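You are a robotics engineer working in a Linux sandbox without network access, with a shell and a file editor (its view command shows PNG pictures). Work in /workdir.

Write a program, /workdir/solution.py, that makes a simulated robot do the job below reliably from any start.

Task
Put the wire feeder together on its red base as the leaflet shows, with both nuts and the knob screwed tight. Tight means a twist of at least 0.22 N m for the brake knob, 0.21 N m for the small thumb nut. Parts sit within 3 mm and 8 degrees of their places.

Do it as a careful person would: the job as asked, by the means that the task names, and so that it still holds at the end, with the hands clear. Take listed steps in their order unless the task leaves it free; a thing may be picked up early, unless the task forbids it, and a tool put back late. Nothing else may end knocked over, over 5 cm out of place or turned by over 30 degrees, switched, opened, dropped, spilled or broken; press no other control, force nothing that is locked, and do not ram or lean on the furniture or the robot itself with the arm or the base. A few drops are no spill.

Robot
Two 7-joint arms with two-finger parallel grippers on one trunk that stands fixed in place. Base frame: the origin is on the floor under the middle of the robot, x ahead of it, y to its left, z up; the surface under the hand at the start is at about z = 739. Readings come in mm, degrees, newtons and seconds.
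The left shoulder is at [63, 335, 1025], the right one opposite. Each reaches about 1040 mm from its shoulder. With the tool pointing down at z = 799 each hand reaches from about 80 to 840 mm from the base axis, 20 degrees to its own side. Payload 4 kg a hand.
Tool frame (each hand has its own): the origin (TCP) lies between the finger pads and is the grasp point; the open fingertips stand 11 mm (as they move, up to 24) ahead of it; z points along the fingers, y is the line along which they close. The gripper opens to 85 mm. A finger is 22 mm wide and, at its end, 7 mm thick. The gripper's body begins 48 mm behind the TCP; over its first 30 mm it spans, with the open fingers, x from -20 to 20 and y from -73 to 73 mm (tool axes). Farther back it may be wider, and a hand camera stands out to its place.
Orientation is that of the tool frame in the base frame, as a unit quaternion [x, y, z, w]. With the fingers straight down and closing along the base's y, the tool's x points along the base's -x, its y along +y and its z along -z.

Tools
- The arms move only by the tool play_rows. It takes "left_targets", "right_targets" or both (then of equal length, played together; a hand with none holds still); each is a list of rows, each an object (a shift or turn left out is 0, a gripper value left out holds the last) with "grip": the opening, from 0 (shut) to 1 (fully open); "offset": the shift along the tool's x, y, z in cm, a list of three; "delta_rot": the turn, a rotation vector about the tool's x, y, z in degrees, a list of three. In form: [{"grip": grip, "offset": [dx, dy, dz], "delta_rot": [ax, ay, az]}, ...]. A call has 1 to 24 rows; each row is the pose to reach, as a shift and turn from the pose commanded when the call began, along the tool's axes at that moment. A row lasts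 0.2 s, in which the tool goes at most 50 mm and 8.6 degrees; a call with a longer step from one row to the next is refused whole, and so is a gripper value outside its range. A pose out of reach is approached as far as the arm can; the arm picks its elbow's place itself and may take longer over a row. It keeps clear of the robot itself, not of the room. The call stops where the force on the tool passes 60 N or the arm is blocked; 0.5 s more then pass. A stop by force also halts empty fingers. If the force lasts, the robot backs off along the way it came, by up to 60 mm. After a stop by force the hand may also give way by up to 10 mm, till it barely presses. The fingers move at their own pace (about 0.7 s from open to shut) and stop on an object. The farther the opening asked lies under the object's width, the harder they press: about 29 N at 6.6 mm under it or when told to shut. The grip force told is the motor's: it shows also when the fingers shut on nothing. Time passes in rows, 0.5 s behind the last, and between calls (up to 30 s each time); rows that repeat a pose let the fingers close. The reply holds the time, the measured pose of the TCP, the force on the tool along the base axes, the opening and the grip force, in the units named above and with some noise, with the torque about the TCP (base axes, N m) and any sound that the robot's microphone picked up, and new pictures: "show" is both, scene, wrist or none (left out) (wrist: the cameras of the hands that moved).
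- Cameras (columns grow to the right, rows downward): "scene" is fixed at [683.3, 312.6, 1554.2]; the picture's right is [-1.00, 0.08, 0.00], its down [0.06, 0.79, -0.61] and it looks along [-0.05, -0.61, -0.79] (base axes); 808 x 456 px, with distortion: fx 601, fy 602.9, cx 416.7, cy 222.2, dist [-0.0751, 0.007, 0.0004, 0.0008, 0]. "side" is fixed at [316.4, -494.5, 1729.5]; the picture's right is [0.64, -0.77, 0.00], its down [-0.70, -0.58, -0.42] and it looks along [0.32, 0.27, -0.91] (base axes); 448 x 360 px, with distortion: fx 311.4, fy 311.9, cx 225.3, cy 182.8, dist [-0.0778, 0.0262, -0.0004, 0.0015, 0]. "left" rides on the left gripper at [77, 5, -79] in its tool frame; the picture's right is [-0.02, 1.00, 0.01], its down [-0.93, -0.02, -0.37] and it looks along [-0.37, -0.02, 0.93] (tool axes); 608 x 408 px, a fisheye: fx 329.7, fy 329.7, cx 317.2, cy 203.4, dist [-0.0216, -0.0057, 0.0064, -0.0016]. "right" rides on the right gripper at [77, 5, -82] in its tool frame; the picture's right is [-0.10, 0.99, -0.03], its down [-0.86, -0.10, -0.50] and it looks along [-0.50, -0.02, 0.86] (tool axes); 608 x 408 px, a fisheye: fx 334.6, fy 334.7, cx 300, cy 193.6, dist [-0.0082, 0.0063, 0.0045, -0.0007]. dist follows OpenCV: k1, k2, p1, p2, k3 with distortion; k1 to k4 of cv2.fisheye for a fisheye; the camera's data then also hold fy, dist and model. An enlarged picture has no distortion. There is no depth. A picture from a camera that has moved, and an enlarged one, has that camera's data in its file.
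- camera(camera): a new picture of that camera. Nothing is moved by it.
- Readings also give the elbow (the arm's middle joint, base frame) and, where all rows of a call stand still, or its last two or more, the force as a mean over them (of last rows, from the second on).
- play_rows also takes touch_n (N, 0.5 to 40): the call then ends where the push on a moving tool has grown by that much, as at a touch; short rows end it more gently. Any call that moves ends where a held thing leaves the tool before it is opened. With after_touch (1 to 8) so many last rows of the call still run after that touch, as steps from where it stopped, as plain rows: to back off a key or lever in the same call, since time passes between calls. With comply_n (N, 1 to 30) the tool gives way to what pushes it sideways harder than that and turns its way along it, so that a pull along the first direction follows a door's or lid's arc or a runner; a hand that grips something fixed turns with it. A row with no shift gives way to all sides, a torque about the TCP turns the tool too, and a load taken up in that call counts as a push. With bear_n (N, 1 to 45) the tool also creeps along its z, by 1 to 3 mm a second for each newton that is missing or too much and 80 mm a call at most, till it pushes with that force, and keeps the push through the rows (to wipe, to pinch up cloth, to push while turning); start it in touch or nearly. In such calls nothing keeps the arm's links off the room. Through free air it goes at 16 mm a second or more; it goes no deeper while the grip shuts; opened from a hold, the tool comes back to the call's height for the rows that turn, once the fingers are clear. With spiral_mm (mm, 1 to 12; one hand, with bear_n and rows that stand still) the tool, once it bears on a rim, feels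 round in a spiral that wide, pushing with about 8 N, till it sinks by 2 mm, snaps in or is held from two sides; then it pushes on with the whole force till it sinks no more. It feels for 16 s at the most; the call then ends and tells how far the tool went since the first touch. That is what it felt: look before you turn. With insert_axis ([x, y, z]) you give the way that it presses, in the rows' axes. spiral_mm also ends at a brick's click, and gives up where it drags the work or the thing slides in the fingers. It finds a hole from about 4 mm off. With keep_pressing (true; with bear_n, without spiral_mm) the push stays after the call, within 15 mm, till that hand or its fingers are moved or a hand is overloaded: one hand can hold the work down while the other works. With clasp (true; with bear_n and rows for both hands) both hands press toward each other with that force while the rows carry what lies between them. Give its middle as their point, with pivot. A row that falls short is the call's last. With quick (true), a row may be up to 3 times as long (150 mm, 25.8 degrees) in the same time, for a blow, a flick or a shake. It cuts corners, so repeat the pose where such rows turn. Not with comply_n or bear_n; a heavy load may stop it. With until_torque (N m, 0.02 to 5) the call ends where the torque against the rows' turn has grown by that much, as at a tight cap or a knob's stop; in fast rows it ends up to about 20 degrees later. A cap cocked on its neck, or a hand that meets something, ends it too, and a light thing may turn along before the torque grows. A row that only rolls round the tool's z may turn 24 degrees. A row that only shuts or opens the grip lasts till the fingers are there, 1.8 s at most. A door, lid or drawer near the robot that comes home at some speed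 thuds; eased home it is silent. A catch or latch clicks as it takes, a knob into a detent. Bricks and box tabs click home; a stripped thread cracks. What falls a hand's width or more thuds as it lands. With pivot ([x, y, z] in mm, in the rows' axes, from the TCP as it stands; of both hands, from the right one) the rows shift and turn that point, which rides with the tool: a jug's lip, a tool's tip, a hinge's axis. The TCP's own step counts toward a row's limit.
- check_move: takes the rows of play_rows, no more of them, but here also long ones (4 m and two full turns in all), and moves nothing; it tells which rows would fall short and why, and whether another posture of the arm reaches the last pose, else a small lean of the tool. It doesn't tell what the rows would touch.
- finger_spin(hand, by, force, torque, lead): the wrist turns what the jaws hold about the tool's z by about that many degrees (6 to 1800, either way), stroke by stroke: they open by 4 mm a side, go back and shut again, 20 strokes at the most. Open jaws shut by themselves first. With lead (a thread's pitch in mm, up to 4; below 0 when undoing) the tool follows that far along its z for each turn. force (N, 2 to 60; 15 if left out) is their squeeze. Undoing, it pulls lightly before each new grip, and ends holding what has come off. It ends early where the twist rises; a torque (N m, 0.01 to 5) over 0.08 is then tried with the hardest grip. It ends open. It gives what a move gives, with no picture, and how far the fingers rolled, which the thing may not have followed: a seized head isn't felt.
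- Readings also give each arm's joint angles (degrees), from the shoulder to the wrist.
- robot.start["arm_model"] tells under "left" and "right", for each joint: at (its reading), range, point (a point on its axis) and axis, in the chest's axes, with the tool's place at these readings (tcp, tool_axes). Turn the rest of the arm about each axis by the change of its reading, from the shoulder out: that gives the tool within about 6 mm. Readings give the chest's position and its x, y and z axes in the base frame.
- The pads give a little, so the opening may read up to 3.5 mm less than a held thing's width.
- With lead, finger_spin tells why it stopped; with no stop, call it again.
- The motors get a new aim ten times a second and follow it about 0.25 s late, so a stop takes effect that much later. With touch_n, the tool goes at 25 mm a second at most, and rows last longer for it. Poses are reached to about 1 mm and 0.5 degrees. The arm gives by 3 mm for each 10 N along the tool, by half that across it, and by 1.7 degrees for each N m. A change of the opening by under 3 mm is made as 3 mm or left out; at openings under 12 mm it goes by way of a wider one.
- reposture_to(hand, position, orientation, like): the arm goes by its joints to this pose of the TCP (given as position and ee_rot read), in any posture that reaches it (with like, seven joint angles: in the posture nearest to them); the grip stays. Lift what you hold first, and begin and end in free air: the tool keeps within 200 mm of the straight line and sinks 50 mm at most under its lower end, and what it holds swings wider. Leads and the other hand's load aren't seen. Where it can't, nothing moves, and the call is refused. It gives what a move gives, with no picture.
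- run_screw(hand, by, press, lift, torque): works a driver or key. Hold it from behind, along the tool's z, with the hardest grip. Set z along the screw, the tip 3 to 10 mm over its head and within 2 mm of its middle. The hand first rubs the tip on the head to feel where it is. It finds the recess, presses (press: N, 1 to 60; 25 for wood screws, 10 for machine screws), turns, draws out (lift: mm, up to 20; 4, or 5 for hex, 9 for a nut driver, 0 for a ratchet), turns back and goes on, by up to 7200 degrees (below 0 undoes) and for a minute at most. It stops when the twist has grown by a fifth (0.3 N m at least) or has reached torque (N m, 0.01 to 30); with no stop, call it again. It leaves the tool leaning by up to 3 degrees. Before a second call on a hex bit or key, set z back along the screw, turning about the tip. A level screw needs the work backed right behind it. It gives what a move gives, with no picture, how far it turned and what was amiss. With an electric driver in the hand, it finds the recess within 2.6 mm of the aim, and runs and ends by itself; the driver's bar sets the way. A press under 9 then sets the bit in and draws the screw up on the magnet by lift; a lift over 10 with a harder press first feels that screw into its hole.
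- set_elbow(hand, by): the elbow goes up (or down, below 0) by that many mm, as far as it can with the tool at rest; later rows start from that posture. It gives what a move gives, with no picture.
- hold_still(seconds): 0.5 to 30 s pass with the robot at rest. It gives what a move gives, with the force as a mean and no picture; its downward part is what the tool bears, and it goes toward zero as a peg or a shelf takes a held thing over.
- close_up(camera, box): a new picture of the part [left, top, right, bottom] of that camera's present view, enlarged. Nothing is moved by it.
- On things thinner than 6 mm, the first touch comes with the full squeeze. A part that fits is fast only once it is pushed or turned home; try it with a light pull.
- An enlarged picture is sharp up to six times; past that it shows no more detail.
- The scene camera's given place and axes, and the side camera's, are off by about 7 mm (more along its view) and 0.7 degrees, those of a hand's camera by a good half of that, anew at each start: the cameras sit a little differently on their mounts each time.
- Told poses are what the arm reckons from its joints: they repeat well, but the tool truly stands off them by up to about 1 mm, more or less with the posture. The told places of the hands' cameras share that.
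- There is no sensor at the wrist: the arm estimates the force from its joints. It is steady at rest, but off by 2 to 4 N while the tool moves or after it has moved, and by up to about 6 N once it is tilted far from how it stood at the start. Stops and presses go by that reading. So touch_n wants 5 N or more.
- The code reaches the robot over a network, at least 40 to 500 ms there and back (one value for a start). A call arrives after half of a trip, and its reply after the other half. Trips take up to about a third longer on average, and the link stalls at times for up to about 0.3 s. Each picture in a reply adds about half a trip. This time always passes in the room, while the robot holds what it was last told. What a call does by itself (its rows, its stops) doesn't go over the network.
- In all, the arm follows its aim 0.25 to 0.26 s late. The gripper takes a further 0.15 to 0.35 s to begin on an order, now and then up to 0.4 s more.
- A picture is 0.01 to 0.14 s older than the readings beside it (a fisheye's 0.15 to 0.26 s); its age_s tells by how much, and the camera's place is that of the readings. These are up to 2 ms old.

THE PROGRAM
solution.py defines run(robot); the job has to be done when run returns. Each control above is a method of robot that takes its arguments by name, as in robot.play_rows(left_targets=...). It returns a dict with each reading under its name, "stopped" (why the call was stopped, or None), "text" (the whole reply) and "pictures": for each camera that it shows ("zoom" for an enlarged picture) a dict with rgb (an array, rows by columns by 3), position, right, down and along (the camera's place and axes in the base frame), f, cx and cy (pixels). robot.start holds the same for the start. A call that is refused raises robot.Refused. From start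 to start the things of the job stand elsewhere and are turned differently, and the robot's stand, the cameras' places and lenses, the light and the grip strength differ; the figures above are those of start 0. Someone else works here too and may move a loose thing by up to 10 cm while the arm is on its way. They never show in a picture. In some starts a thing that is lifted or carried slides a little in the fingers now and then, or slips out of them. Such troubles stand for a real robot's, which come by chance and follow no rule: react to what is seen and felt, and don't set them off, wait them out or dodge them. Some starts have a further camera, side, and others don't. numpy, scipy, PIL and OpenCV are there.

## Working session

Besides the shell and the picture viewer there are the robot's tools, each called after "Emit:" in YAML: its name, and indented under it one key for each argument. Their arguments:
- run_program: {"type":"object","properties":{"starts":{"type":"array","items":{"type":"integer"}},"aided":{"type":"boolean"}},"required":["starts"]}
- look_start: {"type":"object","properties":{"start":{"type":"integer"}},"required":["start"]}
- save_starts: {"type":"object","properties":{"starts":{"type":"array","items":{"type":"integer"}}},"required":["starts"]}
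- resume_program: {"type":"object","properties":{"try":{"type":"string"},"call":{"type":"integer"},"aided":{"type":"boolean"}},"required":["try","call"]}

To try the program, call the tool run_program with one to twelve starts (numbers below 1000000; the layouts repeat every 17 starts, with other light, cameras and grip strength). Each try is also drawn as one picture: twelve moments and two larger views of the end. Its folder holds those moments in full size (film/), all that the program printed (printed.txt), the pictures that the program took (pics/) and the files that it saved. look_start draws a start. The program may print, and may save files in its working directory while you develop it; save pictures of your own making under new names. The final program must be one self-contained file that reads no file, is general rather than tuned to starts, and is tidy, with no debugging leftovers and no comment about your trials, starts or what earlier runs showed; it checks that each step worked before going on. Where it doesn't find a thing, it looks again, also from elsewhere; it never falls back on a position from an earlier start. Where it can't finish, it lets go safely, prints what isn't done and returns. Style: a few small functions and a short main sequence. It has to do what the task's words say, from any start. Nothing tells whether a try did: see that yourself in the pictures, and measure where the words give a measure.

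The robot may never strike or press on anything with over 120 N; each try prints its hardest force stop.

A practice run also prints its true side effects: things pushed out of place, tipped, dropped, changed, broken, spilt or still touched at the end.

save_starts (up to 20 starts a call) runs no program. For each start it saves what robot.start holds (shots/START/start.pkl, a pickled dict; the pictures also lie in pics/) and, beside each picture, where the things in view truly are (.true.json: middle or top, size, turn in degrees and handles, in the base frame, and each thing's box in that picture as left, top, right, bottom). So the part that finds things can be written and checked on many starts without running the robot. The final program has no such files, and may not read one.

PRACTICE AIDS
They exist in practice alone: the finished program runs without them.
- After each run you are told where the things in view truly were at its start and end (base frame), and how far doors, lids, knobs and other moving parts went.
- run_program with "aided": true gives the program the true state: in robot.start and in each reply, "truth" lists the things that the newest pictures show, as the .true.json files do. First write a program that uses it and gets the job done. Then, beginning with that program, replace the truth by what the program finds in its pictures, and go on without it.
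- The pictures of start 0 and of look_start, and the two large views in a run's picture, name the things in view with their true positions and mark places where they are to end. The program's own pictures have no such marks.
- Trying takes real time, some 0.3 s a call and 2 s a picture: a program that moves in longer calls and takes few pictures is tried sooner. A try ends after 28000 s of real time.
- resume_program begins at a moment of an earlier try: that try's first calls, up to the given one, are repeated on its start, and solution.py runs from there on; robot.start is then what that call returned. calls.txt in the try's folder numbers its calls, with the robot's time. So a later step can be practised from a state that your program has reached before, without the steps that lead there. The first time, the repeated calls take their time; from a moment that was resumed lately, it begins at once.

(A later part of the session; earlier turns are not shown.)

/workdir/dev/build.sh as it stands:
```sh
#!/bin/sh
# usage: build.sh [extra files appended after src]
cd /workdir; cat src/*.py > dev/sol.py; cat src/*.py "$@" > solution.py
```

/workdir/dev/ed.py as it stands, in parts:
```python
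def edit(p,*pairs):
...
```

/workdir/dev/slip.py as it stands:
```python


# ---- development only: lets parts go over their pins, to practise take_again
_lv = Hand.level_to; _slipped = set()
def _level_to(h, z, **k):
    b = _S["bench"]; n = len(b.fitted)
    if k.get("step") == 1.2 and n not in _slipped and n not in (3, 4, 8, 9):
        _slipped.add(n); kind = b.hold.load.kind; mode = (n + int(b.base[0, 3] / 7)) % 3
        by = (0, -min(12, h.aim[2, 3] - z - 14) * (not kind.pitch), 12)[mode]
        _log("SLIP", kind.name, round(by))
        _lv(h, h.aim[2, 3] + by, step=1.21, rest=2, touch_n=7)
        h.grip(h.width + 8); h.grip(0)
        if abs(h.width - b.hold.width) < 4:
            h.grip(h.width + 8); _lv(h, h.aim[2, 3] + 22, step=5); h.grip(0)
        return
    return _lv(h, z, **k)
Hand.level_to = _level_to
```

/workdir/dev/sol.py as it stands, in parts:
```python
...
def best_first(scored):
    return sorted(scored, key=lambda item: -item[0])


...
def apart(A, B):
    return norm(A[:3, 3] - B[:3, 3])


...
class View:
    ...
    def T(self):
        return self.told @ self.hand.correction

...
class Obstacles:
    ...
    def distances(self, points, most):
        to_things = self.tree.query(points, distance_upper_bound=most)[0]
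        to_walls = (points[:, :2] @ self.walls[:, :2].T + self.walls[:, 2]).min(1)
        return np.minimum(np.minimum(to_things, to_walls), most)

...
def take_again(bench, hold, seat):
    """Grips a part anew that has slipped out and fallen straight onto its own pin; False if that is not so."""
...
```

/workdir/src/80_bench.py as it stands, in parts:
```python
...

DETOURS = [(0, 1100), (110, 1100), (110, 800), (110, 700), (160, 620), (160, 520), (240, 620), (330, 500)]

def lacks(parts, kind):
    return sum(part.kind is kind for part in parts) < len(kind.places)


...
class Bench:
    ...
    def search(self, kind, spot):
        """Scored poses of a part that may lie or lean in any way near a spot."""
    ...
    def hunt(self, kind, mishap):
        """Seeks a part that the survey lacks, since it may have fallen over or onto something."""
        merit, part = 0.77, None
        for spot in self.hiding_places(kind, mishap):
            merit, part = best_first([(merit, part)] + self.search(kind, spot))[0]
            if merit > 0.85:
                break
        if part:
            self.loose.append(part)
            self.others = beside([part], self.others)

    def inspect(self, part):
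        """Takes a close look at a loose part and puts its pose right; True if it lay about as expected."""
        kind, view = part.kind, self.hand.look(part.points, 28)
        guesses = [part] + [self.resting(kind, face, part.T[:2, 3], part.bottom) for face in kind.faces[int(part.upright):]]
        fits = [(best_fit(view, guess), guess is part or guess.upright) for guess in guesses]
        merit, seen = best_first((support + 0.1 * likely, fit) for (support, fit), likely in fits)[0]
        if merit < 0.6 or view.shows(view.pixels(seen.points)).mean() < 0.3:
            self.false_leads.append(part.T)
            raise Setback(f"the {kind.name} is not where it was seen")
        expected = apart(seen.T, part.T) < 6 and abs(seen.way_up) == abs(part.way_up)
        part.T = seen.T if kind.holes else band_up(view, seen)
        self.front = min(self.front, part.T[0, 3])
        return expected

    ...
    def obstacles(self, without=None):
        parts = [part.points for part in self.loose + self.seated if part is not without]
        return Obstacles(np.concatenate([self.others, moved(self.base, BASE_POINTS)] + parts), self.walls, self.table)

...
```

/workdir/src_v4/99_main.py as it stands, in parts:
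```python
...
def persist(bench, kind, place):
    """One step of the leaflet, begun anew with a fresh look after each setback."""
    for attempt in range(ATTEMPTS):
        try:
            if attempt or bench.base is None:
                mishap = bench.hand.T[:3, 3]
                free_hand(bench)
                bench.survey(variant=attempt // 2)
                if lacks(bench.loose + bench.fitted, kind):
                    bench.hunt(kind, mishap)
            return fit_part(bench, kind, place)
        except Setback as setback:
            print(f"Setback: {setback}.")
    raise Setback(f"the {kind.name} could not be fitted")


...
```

Emit:
run_program:
  starts: [52,46,47]

```text
start 52: the program ran to its end; ended at 1905 s after 1015 calls; force stops 0; side effects: none; picture: runs/044_start52/film.png
truly, at the start (base frame, mm): feeder base middle [543.0, -265.0, 784.0], turned -1.0 degrees; cork brake ring middle [383.0, -464.0, 754.0], turned 164.0 degrees; feed spool middle [786.0, -72.0, 764.0], turned 67.0 degrees; wide pressure ring middle [555.0, -475.0, 754.0], turned -59.0 degrees; brass bush middle [713.0, -129.0, 755.0], turned 84.0 degrees; grooved roller middle [887.0, -39.0, 756.0], turned -159.0 degrees; brass bush middle [696.0, -47.0, 755.0], turned 140.0 degrees; grooved roller middle [745.0, -508.0, 756.0], turned 101.0 degrees; brass bush middle [743.0, -284.0, 755.0], turned -139.0 degrees; grooved roller middle [650.0, -158.0, 756.0], turned 150.0 degrees; brass bush middle [778.0, -419.0, 755.0], turned -104.0 degrees; grooved roller middle [461.0, -366.0, 756.0], turned 76.0 degrees; brass bush middle [659.0, -481.0, 755.0], turned 135.0 degrees; grooved roller middle [649.0, -385.0, 756.0], turned 63.0 degrees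; wire guide middle [750.0, -203.0, 766.0], turned 146.0 degrees; wire guide middle [983.0, -30.0, 766.0], turned -153.0 degrees
truly, at the end (base frame, mm): feeder base middle [542.0, -262.0, 784.0], turned -1.0 degrees; cork brake ring middle [451.0, -260.0, 764.0], turned 175.0 degrees; feed spool middle [451.0, -259.0, 782.0], turned 67.0 degrees; wide pressure ring middle [452.0, -260.0, 801.0], turned 39.0 degrees; brass bush middle [558.0, -273.0, 764.0], turned 65.0 degrees; grooved roller middle [616.0, -252.0, 775.0], turned -121.0 degrees; brass bush middle [596.0, -274.0, 764.0], turned 112.0 degrees; grooved roller middle [597.0, -274.0, 775.0], turned 101.0 degrees; grooved roller middle [578.0, -251.0, 775.0], turned 151.0 degrees; brass bush middle [616.0, -252.0, 764.0], turned -43.0 degrees; grooved roller middle [539.0, -251.0, 775.0], turned 17.0 degrees; brass bush middle [539.0, -251.0, 764.0], turned -155.0 degrees; grooved roller middle [558.0, -273.0, 775.0], turned 59.0 degrees; wire guide middle [497.0, -261.0, 776.0], turned 179.0 degrees; wire guide middle [658.0, -264.0, 776.0], turned 179.0 degrees; roller cover middle [578.0, -267.0, 785.0], turned -1.0 degrees
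The feeder is put together and tight.
fitted 19 calls 1015 time 1905.0 elbow 141

start 46: the program ran to its end; ended at 2126 s after 1179 calls; force stops 0; side effects: none; picture: runs/044_start46/film.png
truly, at the start (base frame, mm): feeder base middle [621.0, -288.0, 779.0], turned -107.0 degrees; cork brake ring middle [514.0, -336.0, 749.0], turned -32.0 degrees; feed spool middle [756.0, -158.0, 759.0], turned -20.0 degrees; wide pressure ring middle [527.0, -87.0, 749.0], turned 65.0 degrees; brass bush middle [476.0, -474.0, 749.0], turned 149.0 degrees; grooved roller middle [695.0, -564.0, 750.0], turned -90.0 degrees; brass bush middle [792.0, -631.0, 749.0], turned -127.0 degrees; grooved roller middle [670.0, -660.0, 750.0], turned 156.0 degrees; brass bush middle [716.0, -256.0, 749.0], turned 94.0 degrees; grooved roller middle [473.0, -378.0, 750.0], turned -118.0 degrees; brass bush middle [738.0, -13.0, 749.0], turned -6.0 degrees; grooved roller middle [652.0, -10.0, 750.0], turned 84.0 degrees; brass bush middle [452.0, -321.0, 749.0], turned -121.0 degrees; grooved roller middle [565.0, -622.0, 750.0], turned 96.0 degrees; wire guide middle [847.0, -142.0, 760.0], turned -88.0 degrees; wire guide middle [728.0, -347.0, 760.0], turned 157.0 degrees
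truly, at the end (base frame, mm): feeder base middle [620.0, -287.0, 779.0], turned -107.0 degrees; cork brake ring middle [646.0, -202.0, 758.0], turned -9.0 degrees; feed spool middle [646.0, -201.0, 776.0], turned -5.0 degrees; wide pressure ring middle [646.0, -201.0, 795.0], turned 110.0 degrees; brass bush middle [604.0, -299.0, 759.0], turned -134.0 degrees; grooved roller middle [593.0, -335.0, 769.0], turned -11.0 degrees; brass bush middle [609.0, -360.0, 759.0], turned -119.0 degrees; grooved roller middle [609.0, -360.0, 769.0], turned 147.0 degrees; grooved roller middle [631.0, -288.0, 769.0], turned -92.0 degrees; brass bush middle [593.0, -335.0, 759.0], turned -15.0 degrees; grooved roller middle [620.0, -323.0, 769.0], turned 135.0 degrees; brass bush middle [631.0, -288.0, 759.0], turned -125.0 degrees; grooved roller middle [605.0, -300.0, 769.0], turned 68.0 degrees; wire guide middle [586.0, -397.0, 770.0], turned -107.0 degrees; wire guide middle [633.0, -244.0, 770.0], turned -107.0 degrees; roller cover middle [605.0, -320.0, 779.0], turned -107.0 degrees
Setback: the fingers did not get hold of the brass bush.
Setback: the fingers met something over the wire guide.
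The feeder is put together and tight.
fitted 19 calls 1179 time 2125.5 elbow 152

start 47: the program ran to its end; ended at 1839 s after 1004 calls; force stops 0; side effects: none; picture: runs/044_start47/film.png
truly, at the start (base frame, mm): feeder base middle [649.0, -310.0, 772.0], turned -90.0 degrees; cork brake ring middle [778.0, -357.0, 738.0], turned -106.0 degrees; feed spool middle [960.0, -97.0, 750.0], turned 124.0 degrees; wide pressure ring middle [854.0, -673.0, 738.0], turned 126.0 degrees; brass bush middle [480.0, -493.0, 739.0], turned -15.0 degrees; grooved roller middle [624.0, -563.0, 740.0], turned -124.0 degrees; brass bush middle [763.0, -123.0, 739.0], turned 63.0 degrees; grooved roller middle [623.0, -498.0, 740.0], turned -109.0 degrees; brass bush middle [731.0, -513.0, 739.0], turned -147.0 degrees; grooved roller middle [851.0, -93.0, 740.0], turned -100.0 degrees; brass bush middle [560.0, -506.0, 739.0], turned 2.0 degrees; grooved roller middle [754.0, -305.0, 740.0], turned -18.0 degrees; brass bush middle [625.0, -680.0, 739.0], turned 108.0 degrees; grooved roller middle [556.0, -471.0, 740.0], turned -101.0 degrees; wire guide middle [726.0, -460.0, 752.0], turned -9.0 degrees; wire guide middle [501.0, -158.0, 752.0], turned -44.0 degrees
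truly, at the end (base frame, mm): feeder base middle [649.0, -310.0, 772.0], turned -90.0 degrees; cork brake ring middle [778.0, -357.0, 738.0], turned -106.0 degrees; feed spool middle [960.0, -97.0, 750.0], turned 124.0 degrees; wide pressure ring middle [854.0, -673.0, 738.0], turned 126.0 degrees; brass bush middle [662.0, -307.0, 750.0], turned 19.0 degrees; grooved roller middle [661.0, -350.0, 761.0], turned -177.0 degrees; brass bush middle [661.0, -393.0, 750.0], turned 56.0 degrees; grooved roller middle [637.0, -328.0, 761.0], turned 19.0 degrees; brass bush middle [637.0, -371.0, 750.0], turned -72.0 degrees; grooved roller middle [661.0, -393.0, 761.0], turned -134.0 degrees; brass bush middle [637.0, -329.0, 750.0], turned 32.0 degrees; grooved roller middle [637.0, -372.0, 761.0], turned 94.0 degrees; brass bush middle [661.0, -350.0, 750.0], turned 158.0 degrees; grooved roller middle [662.0, -307.0, 761.0], turned -87.0 degrees; wire guide middle [648.0, -440.0, 762.0], turned -90.0 degrees; wire guide middle [650.0, -260.0, 762.0], turned -90.0 degrees
Setback: the cover has slipped out of the fingers.
Setback: the arm was stopped: stopped (right hand): the held thing left the tool; the commanded pose is now the measured one.
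Setback: the fingers met something over the cover.
Setback: the fingers met something over the cover.
Setback: the fingers met something over the cover.
Setback: the fingers met something over the cover.
Setback: the fingers met something over the cover.
Setback: the fingers met something over the cover.
Setback: the fingers met something over the cover.
Setback: the fingers met something over the cover.
Giving up: the cover could not be fitted.
Not done: cover, thumb nut, thumb nut, cork ring, spool, pressure ring, brake knob
fitted 12 calls 1004 time 1838.5 elbow 165
```

```bash
cd /workdir && for s in 52 46 47; do echo == $s; grep -E "SLIP|TAKE AGAIN|SETBACK|screwed" runs/044_start$s/log.txt | cut -d' ' -f1,3- | cut -c1-60 | paste -sd'|' | sed 's/TAKE AGAIN/TA/g; s/SLIP //g' | cut -c1-1500; done; python3 dev/lg.py 044_start47 | grep COVER | head -32
```

```text
== 52
c75 brass bush 12|c80 SETBACK the brass bush has slipped out of the fingers [0|c89 TA True|c109 brass bush 0|c114 SETBACK the brass bush has slipped out of the fingers [|c123 TA True|c143 brass bush -12|c148 SETBACK the brass bush has slipped out of the fingers [|c157 TA True|c236 roller -3|c241 SETBACK the roller has slipped out of the fingers [0.97|c250 TA True|c270 roller 12|c275 SETBACK the roller has slipped out of the fingers [0.85|c284 TA True|c304 roller 0|c309 SETBACK the roller has slipped out of the fingers [0.98|c318 TA True|c393 wire guide 0|c398 SETBACK the wire guide has slipped out of the fingers [|c407 TA True|c445 wire guide -1|c453 SETBACK the wire guide has slipped out of the fingers [|c462 TA True|c482 cover 12|c487 SETBACK the cover has slipped out of the fingers [0.94 |c496 TA True|c517 thumb nut 0|c522 SETBACK the thumb nut has slipped out of the fingers [0|c531 TA True|c609 screwed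 True calls 9 grip 34.1|c642 thumb nut 0|c647 SETBACK the thumb nut has slipped out of the fingers [0|c656 TA True|c728 screwed True calls 9 grip 33.5|c763 cork ring 12|c768 SETBACK the cork ring has slipped out of the fingers [0|c777 TA True|c812 spool 0|c817 SETBACK the spool has slipped out of the fingers [0.99 |c826 TA True|c850 pressure ring -12|c855 SETBACK the pressure ring has slipped out of the finger|c864 TA True|c909 brake knob 12|c914 SETBACK the brake knob has slipped out of the fingers [|c923 TA True|c1007 screwed True calls 9 grip 33.7
== 46
c70 SETBACK the fingers did not get hold of the brass bush [|c130 brass bush -12|c135 SETBACK the brass bush has slipped out of the fingers [|c144 TA True|c165 brass bush 12|c170 SETBACK the brass bush has slipped out of the fingers [|c179 TA True|c199 brass bush 0|c204 SETBACK the brass bush has slipped out of the fingers [|c213 TA True|c307 roller 0|c312 SETBACK the roller has slipped out of the fingers [0.81|c321 TA True|c342 roller -3|c347 SETBACK the roller has slipped out of the fingers [0.82|c356 TA True|c380 roller 12|c385 SETBACK the roller has slipped out of the fingers [0.97|c394 TA True|c469 wire guide 12|c474 SETBACK the wire guide has slipped out of the fingers [|c482 SETBACK the fingers met something over the wire guide [|c635 wire guide 0|c643 SETBACK the wire guide has slipped out of the fingers [|c652 TA True|c674 cover -11|c679 SETBACK the cover has slipped out of the fingers [0.87 |c688 TA True|c708 thumb nut 12|c713 SETBACK the thumb nut has slipped out of the fingers [0|c722 TA True|c794 screwed True calls 9 grip 27.4|c828 thumb nut 0|c833 SETBACK the thumb nut has slipped out of the fingers [0|c842 TA True|c924 screwed True calls 15 grip 27.8|c946 cork ring -12|c951 SETBACK the cork ring has slipped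 out of the fingers [0|c960 TA True|c982 spool 12|c987 SETBACK the spool has slipped out of the fingers [0.98 |c996 TA True|c1020 pressure ring 0|c1025 SETBACK the pressure ring has slipped out of the finge|c1034 TA True|c1079 brake knob 0|c1084 SETBACK the b
== 47
c75 brass bush 12|c80 SETBACK the brass bush has slipped out of the fingers [0|c89 TA True|c110 brass bush 0|c115 SETBACK the brass bush has slipped out of the fingers [|c124 TA True|c160 brass bush -12|c165 SETBACK the brass bush has slipped out of the fingers [|c174 TA True|c254 roller -4|c259 SETBACK the roller has slipped out of the fingers [0.87|c268 TA True|c288 roller 12|c293 SETBACK the roller has slipped out of the fingers [0.98|c302 TA True|c322 roller 0|c327 SETBACK the roller has slipped out of the fingers [0.94|c336 TA True|c412 wire guide 0|c420 SETBACK the wire guide has slipped out of the fingers [|c429 TA True|c449 wire guide -2|c457 SETBACK the wire guide has slipped out of the fingers [|c466 TA True|c487 cover 12|c492 SETBACK the cover has slipped out of the fingers [0.96 |c498 TA False|c581 SETBACK the arm was stopped: stopped (right hand): the |c581 TA False|c634 SETBACK the fingers met something over the cover [0.7 0|c687 SETBACK the fingers met something over the cover [0.56 |c740 SETBACK the fingers met something over the cover [0.62 |c793 SETBACK the fingers met something over the cover [0.51 |c845 SETBACK the fingers met something over the cover [0.52 |c897 SETBACK the fingers met something over the cover [0.75 |c949 SETBACK the fingers met something over the cover [0.73 |c1002 SETBACK the fingers met something over the cover [0.9 |c1002 SETBACK the cover could not be fitted [0.9 0.54] [0.91
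  COVER c486 z100 load d [-0. 0.08 -1.84] [-0. -0. -0.] sup [0.88 0.9 0.91] w 0.8 None
  COVER c487 z100 SLIP cover 12
  COVER c492 z100 SETBACK the cover has slipped out of the fingers [0.96 0.96] [0.88 0.9 0.91]
  COVER c498 z102 height 8.39 sup [0.54 0.74 0.78] False
  COVER c498 z102 TAKE AGAIN False
  COVER c543 z116 hunt cover strangers 0.08(189,-177) 0.07(435,-297) 0.06(202,-344) 0.05(236,-346)
  COVER c558 z121 search [649. -310.] 5 views: 0.88 [646. -349.] up 33.7 lean 20
  COVER c581 z123 stop: reposture_to stopped: the held thing left the tool [621.1 -315.9 845.] [1.1 1.1 -0.8] w 33.6
  COVER c581 z123 SETBACK the arm was stopped: stopped: the held thing left the tool [0.9 0.86 0.94] [0.86 0.02 0.06]
  COVER c581 z123 TAKE AGAIN False
  COVER c631 z138 SLIDE [-59.49 -7.83] tilt 0
  COVER c634 z138 stop: row 5: TOUCH [575.1 -326.8 773.9] [2.2 0.6 1.] w 0.0
  COVER c634 z138 SETBACK the fingers met something over the cover [0.7 0.98 0.38] [0.72 0.1 0.06]
  COVER c683 z153 inspect [574.34 -326.79] moved [-2.06 0.7] up 1 sup [0.55 0.86 0.38] True
  COVER c684 z153 SLIDE [-51.96 30.] tilt 0
  COVER c687 z153 stop: row 5: TOUCH [574.2 -326.6 773.5] [1.5 0.2 2.7] w 0.0
  COVER c687 z153 SETBACK the fingers met something over the cover [0.56 0.78 0.38] [0.58 0.1 0.02]
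  COVER c736 z168 inspect [575.71 -327.8] moved [-2.88 -0.32] up 1 sup [0.59 0.54 0.54] True
  COVER c737 z168 SLIDE [-60. 0.] tilt 0
  COVER c740 z168 stop: row 5: TOUCH [576.5 -311. 774.3] [2. 1.2 0.6] w 0.0
  COVER c740 z168 SETBACK the fingers met something over the cover [0.62 0.26 0.66] [0.62 0.1 0.18]
  COVER c790 z183 SLIDE [-55.43 22.96] tilt 0
  COVER c793 z183 stop: row 5: TOUCH [574. -326.8 773.7] [0.2 1.6 1.] w 0.0
  COVER c793 z183 SETBACK the fingers met something over the cover [0.51 0.78 0.74] [0.49 0.22 0.22]
  COVER c842 z198 SLIDE [-47.59 6.27] tilt 0
  COVER c845 z198 stop: row 5: TOUCH [571.7 -344.6 773.3] [1.2 -0.3 0.9] w 0.0
  COVER c845 z198 SETBACK the fingers met something over the cover [0.52 0.58 0.98] [0.52 0.14 0.18]
  COVER c894 z213 SLIDE [-48. 0.] tilt 0
  COVER c897 z213 SETBACK the fingers met something over the cover [0.75 0.94 0.46] [0.68 0.02 0.22]
  COVER c946 z228 SLIDE [-47.59 -6.27] tilt 0
  COVER c949 z228 SETBACK the fingers met something over the cover [0.73 0.9 0.46] [0.64 0.02 0.22]
  COVER c999 z243 SLIDE [-47.59 -6.27] tilt 0
```

View /workdir/runs/044_start47/film.png

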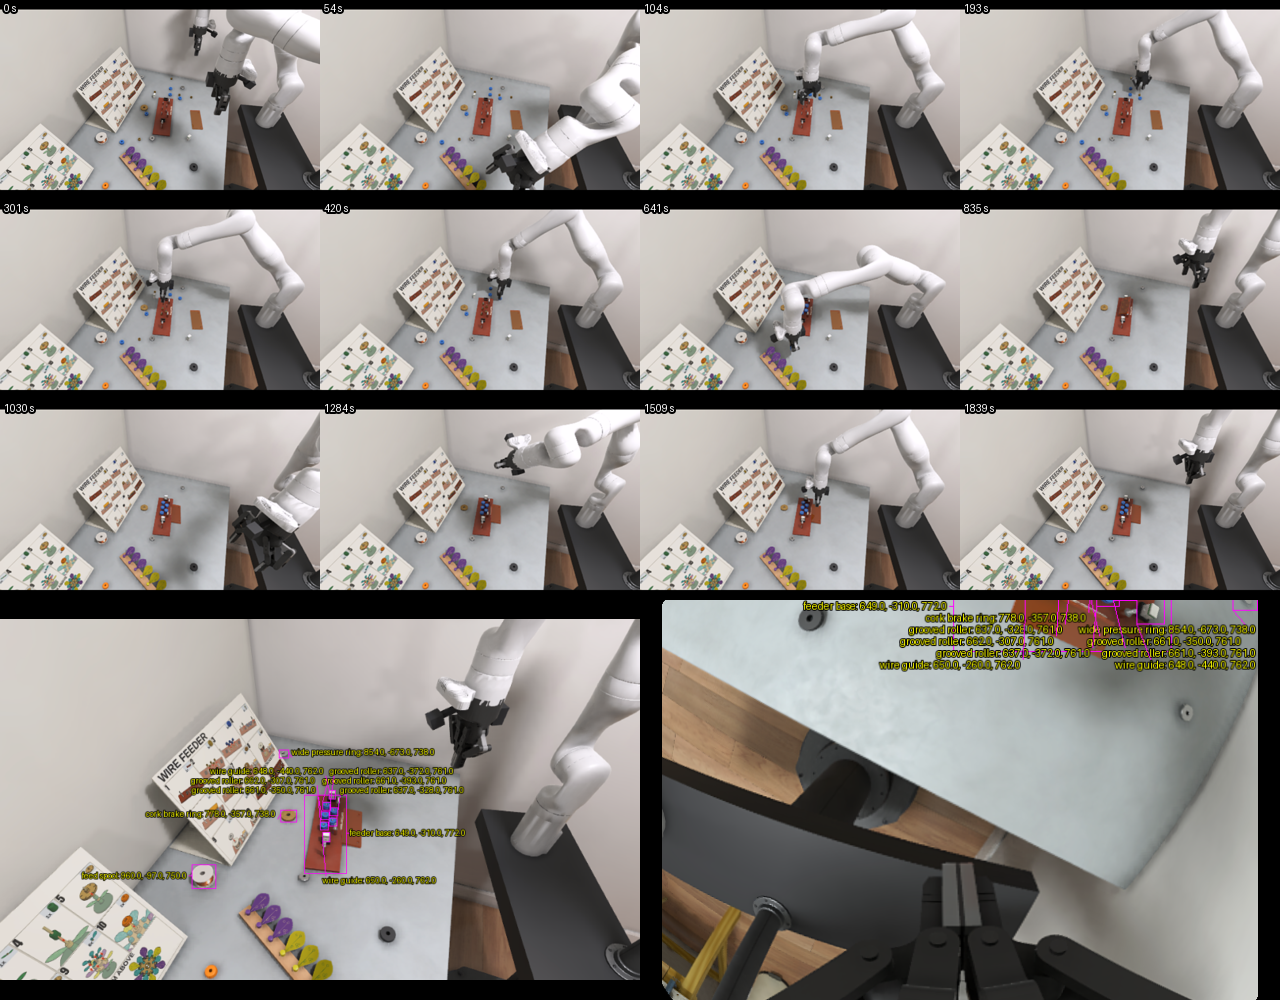

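```bash
cd /workdir && cat dev/resume.py && grep -n "^58[0-3] " runs/044_start47/calls.txt && grep -E "^c(634|687) " runs/044_start47/log.txt | grep glide | cut -c1-120; python3 - <<'E'
import sys; sys.path.insert(0,'dev')
from ed import edit
edit('src/80_bench.py',
('''    def inspect(self, part):''','''    def look_closer(self, kind):
        """Views those parts from all round that touch something or have foiled the hand, for they may not lie flat."""
        for part in [part for part in self.loose if part.kind is kind]:
            foiled = sum(apart(T, part.T) < 50 for T in self.hand.tried) > 1
            if foiled or self.obstacles(without=part).distances(part.points, 4).min() < 3:
                self.loose.remove(part)
                self.loose.append(best_first([(CONVINCING, part)] + self.search(kind, np.r_[part.T[:2, 3], self.table]))[0][1])

    def inspect(self, part):'''),
('merit, part = 0.77, None','merit, part = CONVINCING, None'),
('DETOURS = [','CONVINCING = 0.77\nDETOURS = ['))
edit('src/99_main.py',
('''                if lacks(bench.loose''','''                bench.look_closer(kind)
                if lacks(bench.loose'''))
E
```

```text
# resume.py RUN CALL [n parts] [extra files] -> solution.py that goes on from the saved state
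import sys,glob,pickle,base64,zlib,subprocess,numpy as np
d=glob.glob('/workdir/runs/'+sys.argv[1])[0]; S=pickle.load(open(f'{d}/state{sys.argv[2]}.pkl','rb'))
S['hand']['lens']=dict(S['hand']['lens'],rgb=np.zeros_like(S['hand']['lens']['rgb']))
open('/tmp/res.py','w').write(f'''
import base64, zlib
_STATE = _pk.loads(zlib.decompress(base64.b64decode("{base64.b64encode(zlib.compress(pickle.dumps(S))).decode()}")))
def _restore(robot):
    _S["n"] = {sys.argv[2]}
    hand = Hand.__new__(Hand); hand.__dict__.update(_STATE.pop("hand")); hand.robot = robot
    b = Bench(hand); b.__dict__.update(_STATE)
    b.loose, b.fitted = ([Part(LEAFLET[i], T) for i, T in L] for L in (b.loose, b.fitted))
    b.clutter = cv2.resize(np.float32(b.clutter), (867, 867)); b.chart = Chart((*WORK_MIDDLE, b.table + 8), WORK_REACH, 1.5)
    return b
def _run(robot):
    b = _restore(robot)
    for kind, place in [(k, p) for k in LEAFLET for p in k.places][len(b.fitted):][:{sys.argv[3] if len(sys.argv)>3 else 99}]:
        print(persist(b, kind, place))
    withdraw(b)
''')
subprocess.run(['/workdir/dev/build.sh','dev/dbg.py','/tmp/res.py']+sys.argv[4:])
580:580 990.5 s reposture_to
581:581 994.7 s reposture_to
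582:582 996.4 s play_rows
583:583 1000.9 s reposture_to
c634 z138 .glide reach_down off [-0.36 0.02 8.04] rot [0.23 0.23 0.11] F [2.2, 0.6, 1.0] q3 -0.6
c687 z153 .glide reach_down off [-0.14 0.19 7.64] rot [0.11 -0.04 -0.13] F [1.5, 0.2, 2.7] q3 0.5
```

```bash
cd /workdir && ls runs/044_start47 | grep -E "state(5|6)[0-9][0-9]"; c=$(ls runs/044_start47 | grep -oE "state6[0-9][0-9]" | head -1 | tr -d state); echo $c; python3 dev/resume.py 044_start47 $c 99
```

```text
state543.pkl
state558.pkl
state626.pkl
state679.pkl
626
```

Emit:
resume_program:
  try: "044_start47"
  call: 626

```text
start 47: the program ran to its end; ended at 2470 s after 672 calls; force stops 0; side effects: none; picture: runs/045_start47/film.png
truly, at the start (base frame, mm): feeder base middle [649.0, -310.0, 772.0], turned -90.0 degrees; cork brake ring middle [778.0, -357.0, 738.0], turned -106.0 degrees; feed spool middle [960.0, -97.0, 750.0], turned 124.0 degrees; wide pressure ring middle [854.0, -673.0, 738.0], turned 126.0 degrees; brass bush middle [480.0, -493.0, 739.0], turned -15.0 degrees; grooved roller middle [624.0, -563.0, 740.0], turned -124.0 degrees; brass bush middle [763.0, -123.0, 739.0], turned 63.0 degrees; grooved roller middle [623.0, -498.0, 740.0], turned -109.0 degrees; brass bush middle [731.0, -513.0, 739.0], turned -147.0 degrees; grooved roller middle [851.0, -93.0, 740.0], turned -100.0 degrees; brass bush middle [560.0, -506.0, 739.0], turned 2.0 degrees; grooved roller middle [754.0, -305.0, 740.0], turned -18.0 degrees; brass bush middle [625.0, -680.0, 739.0], turned 108.0 degrees; grooved roller middle [556.0, -471.0, 740.0], turned -101.0 degrees; wire guide middle [726.0, -460.0, 752.0], turned -9.0 degrees; wire guide middle [501.0, -158.0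, 752.0], turned -44.0 degrees
truly, at the end (base frame, mm): feeder base middle [648.0, -309.0, 772.0], turned -91.0 degrees; cork brake ring middle [650.0, -208.0, 749.0], turned -103.0 degrees; feed spool middle [650.0, -208.0, 770.0], turned 161.0 degrees; wide pressure ring middle [649.0, -208.0, 791.0], turned -157.0 degrees; brass bush middle [661.0, -307.0, 750.0], turned 19.0 degrees; grooved roller middle [660.0, -350.0, 761.0], turned -177.0 degrees; brass bush middle [660.0, -392.0, 750.0], turned 56.0 degrees; grooved roller middle [636.0, -328.0, 761.0], turned 18.0 degrees; brass bush middle [635.0, -370.0, 750.0], turned -72.0 degrees; grooved roller middle [660.0, -392.0, 761.0], turned -134.0 degrees; brass bush middle [636.0, -328.0, 750.0], turned 32.0 degrees; grooved roller middle [635.0, -371.0, 761.0], turned 93.0 degrees; brass bush middle [660.0, -349.0, 750.0], turned 158.0 degrees; grooved roller middle [661.0, -307.0, 761.0], turned -87.0 degrees; wire guide middle [647.0, -439.0, 762.0], turned -91.0 degrees; wire guide middle [649.0, -260.0, 762.0], turned -91.0 degrees
Setback: the fingers met something over the cover.
Setback: the arm was stopped: stopped (right hand): the held thing left the tool; the commanded pose is now the measured one.
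Setback: the cover is not in the fingers.
True
True
True
True
True
True
True
fitted 19 calls 1298 time 2469.6 elbow 166
```

```bash
cd /workdir && python3 dev/lg.py 045_start47 | grep -v SOUND | head -50
```

```text
== 045_start47
  COVER c631 z0 SLIDE [-57.96 15.53] tilt 0
  COVER c634 z0 stop: row 5: TOUCH [575.5 -326.8 774.] [1.9 1.6 1.1] w 0.0
  COVER c634 z0 SETBACK the fingers met something over the cover [0.68 0.98 0.42] [0.69 0.1 0.1]
  COVER c694 z19 search [576. -327.] 5 views: 0.94 [577. -328.] up 1.3 lean 11
  COVER c703 z20 stop: reposture_to stopped: the held thing left the tool [519.6 -245.6 804.8] [1.5 -0.5 -0.4] w 30.8
  COVER c703 z20 SETBACK the arm was stopped: stopped: the held thing left the tool [0.74 0.82 0.9] [0.76 0.14 0.3]
  COVER c763 z39 search [526. -251.] 5 views: 0.9 [526. -250.] up 1.0 lean 10
  COVER c771 z40 stop: row 9: the held thing left the tool [524.1 -251.8 801.] [0.8 0. -1.7] w 48.8
  COVER c772 z40 SETBACK the cover is not in the fingers [0.63 0.86 0.98] [0.63 0.02 0.26]
  COVER c832 z59 search [528. -249.] 5 views: 0.92 [528. -248.] up 0.9 lean 4
  COVER c861 z63 put_on: over seat 1.1
  NUT c959 z68 screwed True calls 9 grip 30.5
  NUT c1059 z73 screwed True calls 9 grip 31.1
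  RING c1082 z78 stop: row 6: TOUCH [649.4 -208. 810.9] [1. 0. 0.3] w 46.0
  RING c1083 z78 stop: row 5: TOUCH [649.4 -207.8 811.1] [1. -0.1 0.6] w 46.0
  RING c1084 z78 stop: row 10: SANK [648.7 -208.3 766.2] [0.1 1.3 0.3] w 46.0
  SPOOL c1095 z81 SLIDE [-130.87 -17.23] tilt 42
  SPOOL c1106 z82 inspect [840.99 -111.75] moved [12.51 1.92] up 1 sup [0.96 0.99] False
  SPOOL c1136 z86 stop: row 24: TOUCH [649.2 -208.4 783.] [2.7 -3.4 -2.9] w 54.8
  SPOOL c1137 z86 stop: row 8: TOUCH [649.8 -208.3 777.6] [1.9 -2.8 -1.5] w 54.8
  SPOOL c1137 z86 put_on: over seat 1.65
  KNOB c1290 z97 screwed True calls 9 grip 30.4
  KNOB c1298 z99 END cpu 91 fitted 19
```

```bash
cd /workdir && (awk '{c=substr($1,2)+0} (c>=559&&c<=581)' runs/044_start47/log.txt; awk '{c=substr($1,2)+0} (c>=695&&c<=703)||(c>=764&&c<=772)||(c>=833&&c<=858)' runs/045_start47/log.txt) | grep -v "glide set_down\|glide let_go" | cut -c1-135; cat dev/t_ov.py | head -30
```

```text
c562 z122 inspect [646.34 -349.65] moved [0.43 -0.15] up 1 sup [0.99 0.94 0.86] True
c562 z122 take tilt 0 bank 20 open 14.0 q [-2. 70. -0. 35. 0. 96. -90.]
c563 z122 .glide reach_down off [-0.19 -0.02 0.03] rot [0.02 -0.18 0.11] F [2.7, -0.5, -0.3] q3 0.2
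c564 z122 .glide reach_down off [0.01 0.28 0.56] rot [0.02 -0.18 0.11] F [2.0, 0.8, 0.8] q3 0.4
c566 z122 .glide take off [-0.19 0.28 -0.24] rot [-0.04 0.08 0.2] F [1.2, 0.6, -0.7] q3 0.8
c566 z122 set_down [484.04 -210. 738.77] 1
c575 z123 inspect [484.11 -209.49] moved [0.07 0.51] up 1 sup [0.9 0.86 0.94] True
c575 z123 take tilt 0 bank 0 open 14.0 q [16. 43. -0. 108. 0. 30. -0.]
c576 z123 .glide reach_down off [-0.71 0.19 0.18] rot [0.24 -0.08 0.31] F [1.7, 2.9, 0.9] q3 -1.5
c577 z123 .glide reach_down off [-0.01 -0.01 0.13] rot [-0.02 0.11 -0.14] F [1.4, -0.4, -0.2] q3 -1.0
c579 z123 .glide take off [-0.01 -0.01 0.43] rot [-0.13 0.1 -0.14] F [-0.1, 0.1, -4.0] q3 -1.3
c581 z123 stop: reposture_to stopped (right hand): the held thing left the tool [621.1 -315.9 845.] [1.1 1.1 -0.8] w 33.6
c581 z123 SETBACK the arm was stopped: stopped (right hand): the held thing left the tool; the commanded pose is now the measured one [
c581 z123 TAKE AGAIN False
c698 z20 inspect [576.96 -327.37] moved [0.06 0.65] up 1 sup [0.93 0.98 0.94] True
c698 z20 take tilt 0 bank -11 open 8.0 q [0. 43. -0. 104. -1. 21. -88.]
c699 z20 .glide reach_down off [-0.29 0.26 -0.01] rot [0. -0.12 0.03] F [0.3, 0.8, 0.5] q3 1.9
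c700 z20 .glide reach_down off [0.31 -0.04 0.01] rot [0. -0.12 0.03] F [2.1, 1.0, 0.3] q3 1.7
c702 z20 .glide take off [-0.49 0.56 0.41] rot [0.01 -0.28 0.03] F [1.8, -0.8, -1.6] q3 2.7
c702 z20 set_down [484.04 -210. 738.3] 1
c703 z20 stop: reposture_to stopped (right hand): the held thing left the tool [519.6 -245.6 804.8] [1.5 -0.5 -0.4] w 30.8
c703 z20 SETBACK the arm was stopped: stopped (right hand): the held thing left the tool; the commanded pose is now the measured one [0
c767 z40 inspect [525.47 -249.77] moved [-0.51 0.05] up 1 sup [0.99 0.94 0.98] True
c767 z40 take tilt 0 bank -10 open 14.0 q [4. 42. -0. 108. -19. 26. -16.]
c768 z40 .glide reach_down off [-0.82 -0.12 0.14] rot [-0.18 0.15 0.07] F [1.5, 0.2, -0.3] q3 -0.3
c769 z40 .glide reach_down off [-0.42 0.08 0.49] rot [-0.1 0.02 0.06] F [2.8, 0.7, 0.7] q3 -1.3
c771 z40 stop: play_rows stopped in row 9 (right hand): the held thing left the tool [524.1 -251.8 801.] [0.8 0. -1.7] w 48.8
c771 z40 .glide take off [-0.12 0.28 -8.01] rot [-0.1 0.02 0.06] F [0.8, 0.0, -1.7] q3 0.2
c772 z40 SETBACK the cover is not in the fingers [0.63 0.86 0.98] [0.63 0.02 0.26]
c836 z60 inspect [527.31 -247.63] moved [-0.19 -0.11] up 1 sup [1. 0.86 0.94] True
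c836 z60 take tilt 0 bank 2 open 14.0 q [9. 44. -0. 102. -3. 33. 144.]
c837 z60 .glide reach_down off [-0.26 -0.41 0.31] rot [-0.11 -0.18 0.] F [1.3, 1.5, 0.4] q3 -0.4
c838 z60 .glide reach_down off [-0.06 -0.51 0.08] rot [-0.11 -0.18 0.] F [1.5, 0.5, 1.1] q3 -0.8
c840 z60 .glide take off [0.24 -0.01 0.68] rot [-0.11 -0.18 0.] F [2.3, 0.6, -1.4] q3 0.1
c840 z60 set_down [484.04 -210. 738.93] 1
c849 z61 inspect [482.75 -209.84] moved [-1.29 0.16] up 1 sup [0.74 0.86 0.94] True
c849 z61 take tilt 0 bank 0 open 14.0 q [16. 42. 0. 108. 0. 30. 0.]
c850 z61 .glide reach_down off [-0.65 -0.16 0.18] rot [-0.23 -0.03 0.01] F [2.4, -0.1, -0.1] q3 -0.5
c851 z61 .glide reach_down off [-0.45 -0.16 -0.17] rot [-0.23 -0.03 0.01] F [-0.1, 0.3, 0.1] q3 -0.4
c853 z61 .glide take off [0.15 0.34 0.23] rot [-0.23 -0.03 0.01] F [1.9, 0.1, -3.0] q3 -0.6
c856 z62 base d [-0.23 -0.14] 0.02 sup [0.83 0.93] True
c858 z63 load d [0. 0.28 -1.26] [-0. 0. -0.] sup [0.98 0.64 0.62] w 0.8 None
# overlays: t_ov.py cols scale RUN:idx,idx ...   (scale<0: no overlay)
import sys; sys.path.insert(0,'/workdir/dev')
from off import *
ims=[]; k=float(sys.argv[2])
for a in sys.argv[3:]:
  r,ix=a.split(':'); r=r.replace('s','_start')
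  for l in looks('/workdir/runs/'+r,list(map(int,ix.split(',')))):
    v=l['view']; im=bgr(v.rgb*(0.7+0.3*v.clear[...,None]))
    if k>0:
        if l['load']: draw(v,v.tool@l['load'].T,[s for s,_ in l['load'].kind.outlines],im,(255,0,255))
        if l['part']: draw(v,l['part'].T,[s for s,_ in l['part'].kind.outlines],im,(0,0,255) if l['why']=='inspect' else (0,255,0))
        if l['base'] is not None: draw(v,l['base'],[s for s,_ in BASE_OUTLINES],im,(255,255,0))
    im=small(im,abs(k)*608/max(im.shape)); cv2.putText(im,f"{a.split(':')[0]}:{l['i']} {l['why'][:10]}",(2,12),0,0.4,(0,255,255),1); ims.append(im)
cv2.imwrite('/workdir/view/a.png',mont(ims,int(sys.argv[1])))
```

```bash
cd /workdir && python3 - <<'E'
import glob,re,collections,numpy as np
T=collections.Counter(); S=collections.Counter(); per=[]; Z=collections.defaultdict(list)
for f in sorted(glob.glob('runs/0[2-4]*/log.txt')):
    txt=open(f).read()
    if 'MESS' in txt or 'SLIP' in txt: continue
    head=''; n=0; ev=[]
    for l in txt.splitlines():
        w=l.split(' ',2)[-1]
        if re.match(r'[A-Z ]+ \(',w): head=w.split(' (')[0]
        if w.startswith('take tilt'): T[head]+=1; n+=1
        if w.startswith('stop') and 'held thing left' in w: S[head]+=1; ev.append(f"{n}{head.split()[-1][:2].lower()}")
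        if w.startswith('load d'): Z[head].append(float(re.findall(r'\[([^\]]*)\]',w)[0].split()[2]))
    if len(ev)>1: per.append(f.split('/')[1].replace('_start','s')+':'+','.join(ev))
for k in T: print(k,T[k],S[k],round(S[k]/T[k],3),np.percentile(Z[k],[0,5,50,95,100]).round(1))
print(' '.join(per))
E
```

```text
BRASS BUSH 261 7 0.027 [-1.7 -1.2  0.   0.7  1.3]
ROLLER 228 5 0.022 [-1.7 -1.   0.   0.5  1.1]
WIRE GUIDE 104 0 0.0 [-1.1 -0.9  0.   1.2  2. ]
COVER 59 10 0.169 [-2.6 -1.5 -0.2  0.8  1.6]
THUMB NUT 94 3 0.032 [-1.7 -1.3 -0.2  0.3  3.4]
CORK RING 50 2 0.04 [-1.4 -0.6  0.   0.5  0.6]
SPOOL 49 1 0.02 [-0.8 -0.4  0.1  0.7  1. ]
PRESSURE RING 46 2 0.043 [-1.1 -0.6  0.   0.4  0.8]
BRAKE KNOB 39 0 0.0 [-1.7 -1.4 -0.1  0.3  0.7]
020s10:16co,22ri 020s24:10ro,20nu 026s29:10ro,12ro,19co 026s45:9ro,26ri 036s44:5bu,19co 040s61:23sp,26ri 042s36:15co,16co,18co 042s40:9bu,32ri 043s60:2bu,3bu,22nu,24nu 045s47:1co,2co
```

```bash
cd /workdir && python3 - <<'E'
import glob,re,collections,numpy as np
for f in sorted(glob.glob('runs/0[1-4]*/log.txt')):
    txt=open(f).read(); head=''; out=[]; other=0
    for l in txt.splitlines():
        w=l.split(' ',2)[-1]; c=l.split(' ')[0]
        if re.match(r'[A-Z ]+ \(',w): head=w.split(' (')[0]
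        if head=='COVER':
            if w.startswith('take tilt'): c0=int(c[1:]); out.append('t%s/b%s'%(w.split()[2],w.split()[4]))
            if 'held thing left' in w and w.startswith('stop') and out: out[-1]+=f"=DROP+{int(c[1:])-c0}"+w.split()[1][:4]
        elif 'held thing left' in w and w.startswith('stop'): other+=1
    g=re.findall(r'grip ([\d.]+)',txt)
    if any('DROP' in o for o in out): print(f.split('/')[1],'grip',g[:1],'others',other,' '.join(out))
E
grep -E "^(57[5-9]|58[01]) " runs/044_start47/calls.txt; grep -E "^(69[89]|70[0-3]|76[7-9]|77[01]) " runs/045_start47/calls.txt; head -3 runs/045_start47/calls.txt
```

```text
019_start10 grip [] others 1 t64.0/b23.7=DROP+3play t60.0/b24.3 t0.0/b14.0
019_start13 grip [] others 1 t0.0/b14.0=DROP+5repo
020_start10 grip [] others 1 t64.0/b23.7=DROP+4play t20.0/b14.0 t0.0/b14.0
026_start29 grip [] others 2 t0.0/b8.0=DROP+5repo
035_start46 grip [] others 0 t4/b-9=DROP+3play
036_start44 grip [] others 1 t64/b0=DROP+3play
041_start54 grip ['26.3'] others 0 t28/b0 t28/b0=DROP+3play t0/b0
042_start36 grip ['27.0'] others 0 t20/b0=DROP+6repo t0/b0=DROP+6repo t0/b-13 t0/b0=DROP+6repo t0/b1 t0/b0
042_start39 grip ['27.3'] others 0 t0/b0=DROP+4play t0/b0
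044_start47 grip [] others 0 t0/b0 t0/b20 t0/b0=DROP+6repo
045_start47 grip ['30.5'] others 0 t0/b-11=DROP+5repo t0/b-10=DROP+4play t0/b2 t0/b0
575 979.4 s close_up
576 982.7 s play_rows
577 984.4 s play_rows
578 986.1 s play_rows
579 988.8 s play_rows
580 990.5 s reposture_to
581 994.7 s reposture_to
698 1195.5 s close_up
699 1198.7 s play_rows
700 1201.0 s play_rows
701 1202.7 s play_rows
702 1205.4 s play_rows
703 1209.2 s reposture_to
767 1312.6 s close_up
768 1315.9 s play_rows
769 1318.2 s play_rows
770 1320.2 s play_rows
771 1322.4 s play_rows
1 7.6 s reposture_to
2 8.8 s play_rows
3 16.6 s reposture_to
```

```bash
cd /workdir; grep -h "held thing left" runs/042_start36/log.txt runs/042_start39/log.txt runs/041_start54/log.txt | grep stop: | sed 's/stopped.*tool//' ; grep -h "survey base" runs/042_start36/log.txt | head -1 | cut -c1-70; python3 - <<'E'
import glob,re
R=[]
for f in sorted(glob.glob('/workdir/runs/0[34]*/log.txt')):
    txt=open(f).read(); head=''; t=d=o=0; sl=[]
    for l in txt.splitlines():
        w=l.split(' ',2)[-1]
        if re.match(r'[A-Z ]+ \(',w): head=w.split(' (')[0]
        drop='held thing left' in w and w.startswith('stop')
        if head=='COVER': t+=w.startswith('take tilt'); d+=drop
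        else: o+=drop
    g=re.findall(r'stroke .* w [\d.]+ ([\d.]+)',txt)
    if t and g: R.append((max(map(float,g)),f.split('start')[1].split('/')[0],t,d,o))
print(' '.join(f'{g:.0f}N:s{s}:{d}/{t}(o{o})' for g,s,t,d,o in sorted(R)))
E
```

```text
c403 z96 stop: reposture_to  [624.1 54.7 849.5] [-0.1 -3.1 -0.9] w 18.5
c460 z111 stop: reposture_to  [675.8 -165.8 849.9] [0.4 -1.8 -1.8] w 33.6
c546 z132 stop: reposture_to  [620.6 -269.5 852.2] [0.8 -1.7 1.] w 24.1
c441 z98 stop: play_rows  [700.2 -224.9 790.6] [1.1 -0.4 -0.9] w 7.9
c478 z101 stop: play_rows  [775.8 4.3 769.] [0.1 0.2 -1.3] w 0.0
c61 z18 survey base [685.86 -220.97 737.36] -101.64 1.0225 parts bush(
22N:s58:0/2(o0) 24N:s75:0/2(o1) 26N:s54:1/3(o0) 27N:s60:0/1(o4) 28N:s36:3/6(o0) 28N:s61:0/2(o2) 28N:s25:0/3(o0) 28N:s46:0/1(o0) 28N:s39:1/2(o0) 31N:s47:2/4(o0) 31N:s59:0/1(o0) 32N:s47:0/1(o1) 34N:s52:0/1(o0) 35N:s52:0/1(o0) 35N:s51:0/1(o0) 38N:s38:0/1(o0) 38N:s82:0/1(o0) 40N:s49:0/1(o0) 42N:s42:0/3(o0) 44N:s26:0/3(o0) 44N:s40:0/2(o2) 45N:s41:0/2(o0) 45N:s71:0/1(o0) 45N:s35:0/1(o0)
```

```bash
cd /workdir && dev/build.sh dev/dbg.py && python3 dev/lg.py '043_start51' '043_start59' '043_start60' | grep -E "==|SETBACK|search|SLIDE" | cut -c1-120 | head -24; df -h /workdir | tail -1
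```

```text
== 043_start51
== 043_start59
  SPOOL c570 z100 SETBACK the spool is not where it was seen [0.17 0.02] [0.15 0.13]
== 043_start60
  BUSH c92 z24 SETBACK the brass bush is not in the fingers [0.57] [0.58]
  BUSH c146 z39 SETBACK the arm was stopped: stopped: the held thing left the tool [0.62] [0.28]
  ROLLER c353 z82 SETBACK the fingers did not get hold of the roller [0.5] [0.47 0.42]
  NUT c584 z134 SETBACK the arm was stopped: stopped: the held thing left the tool [0.71 0.57 0.28 0.5] [0.7 0.6 0.3 0.5
  NUT c651 z150 SETBACK the thumb nut is not in the fingers [0.83 0.43 0.18 0.51] [0.84 0.36 0.18 0.51]
/dev/vda        252G  9.3G   72G  12% /
```

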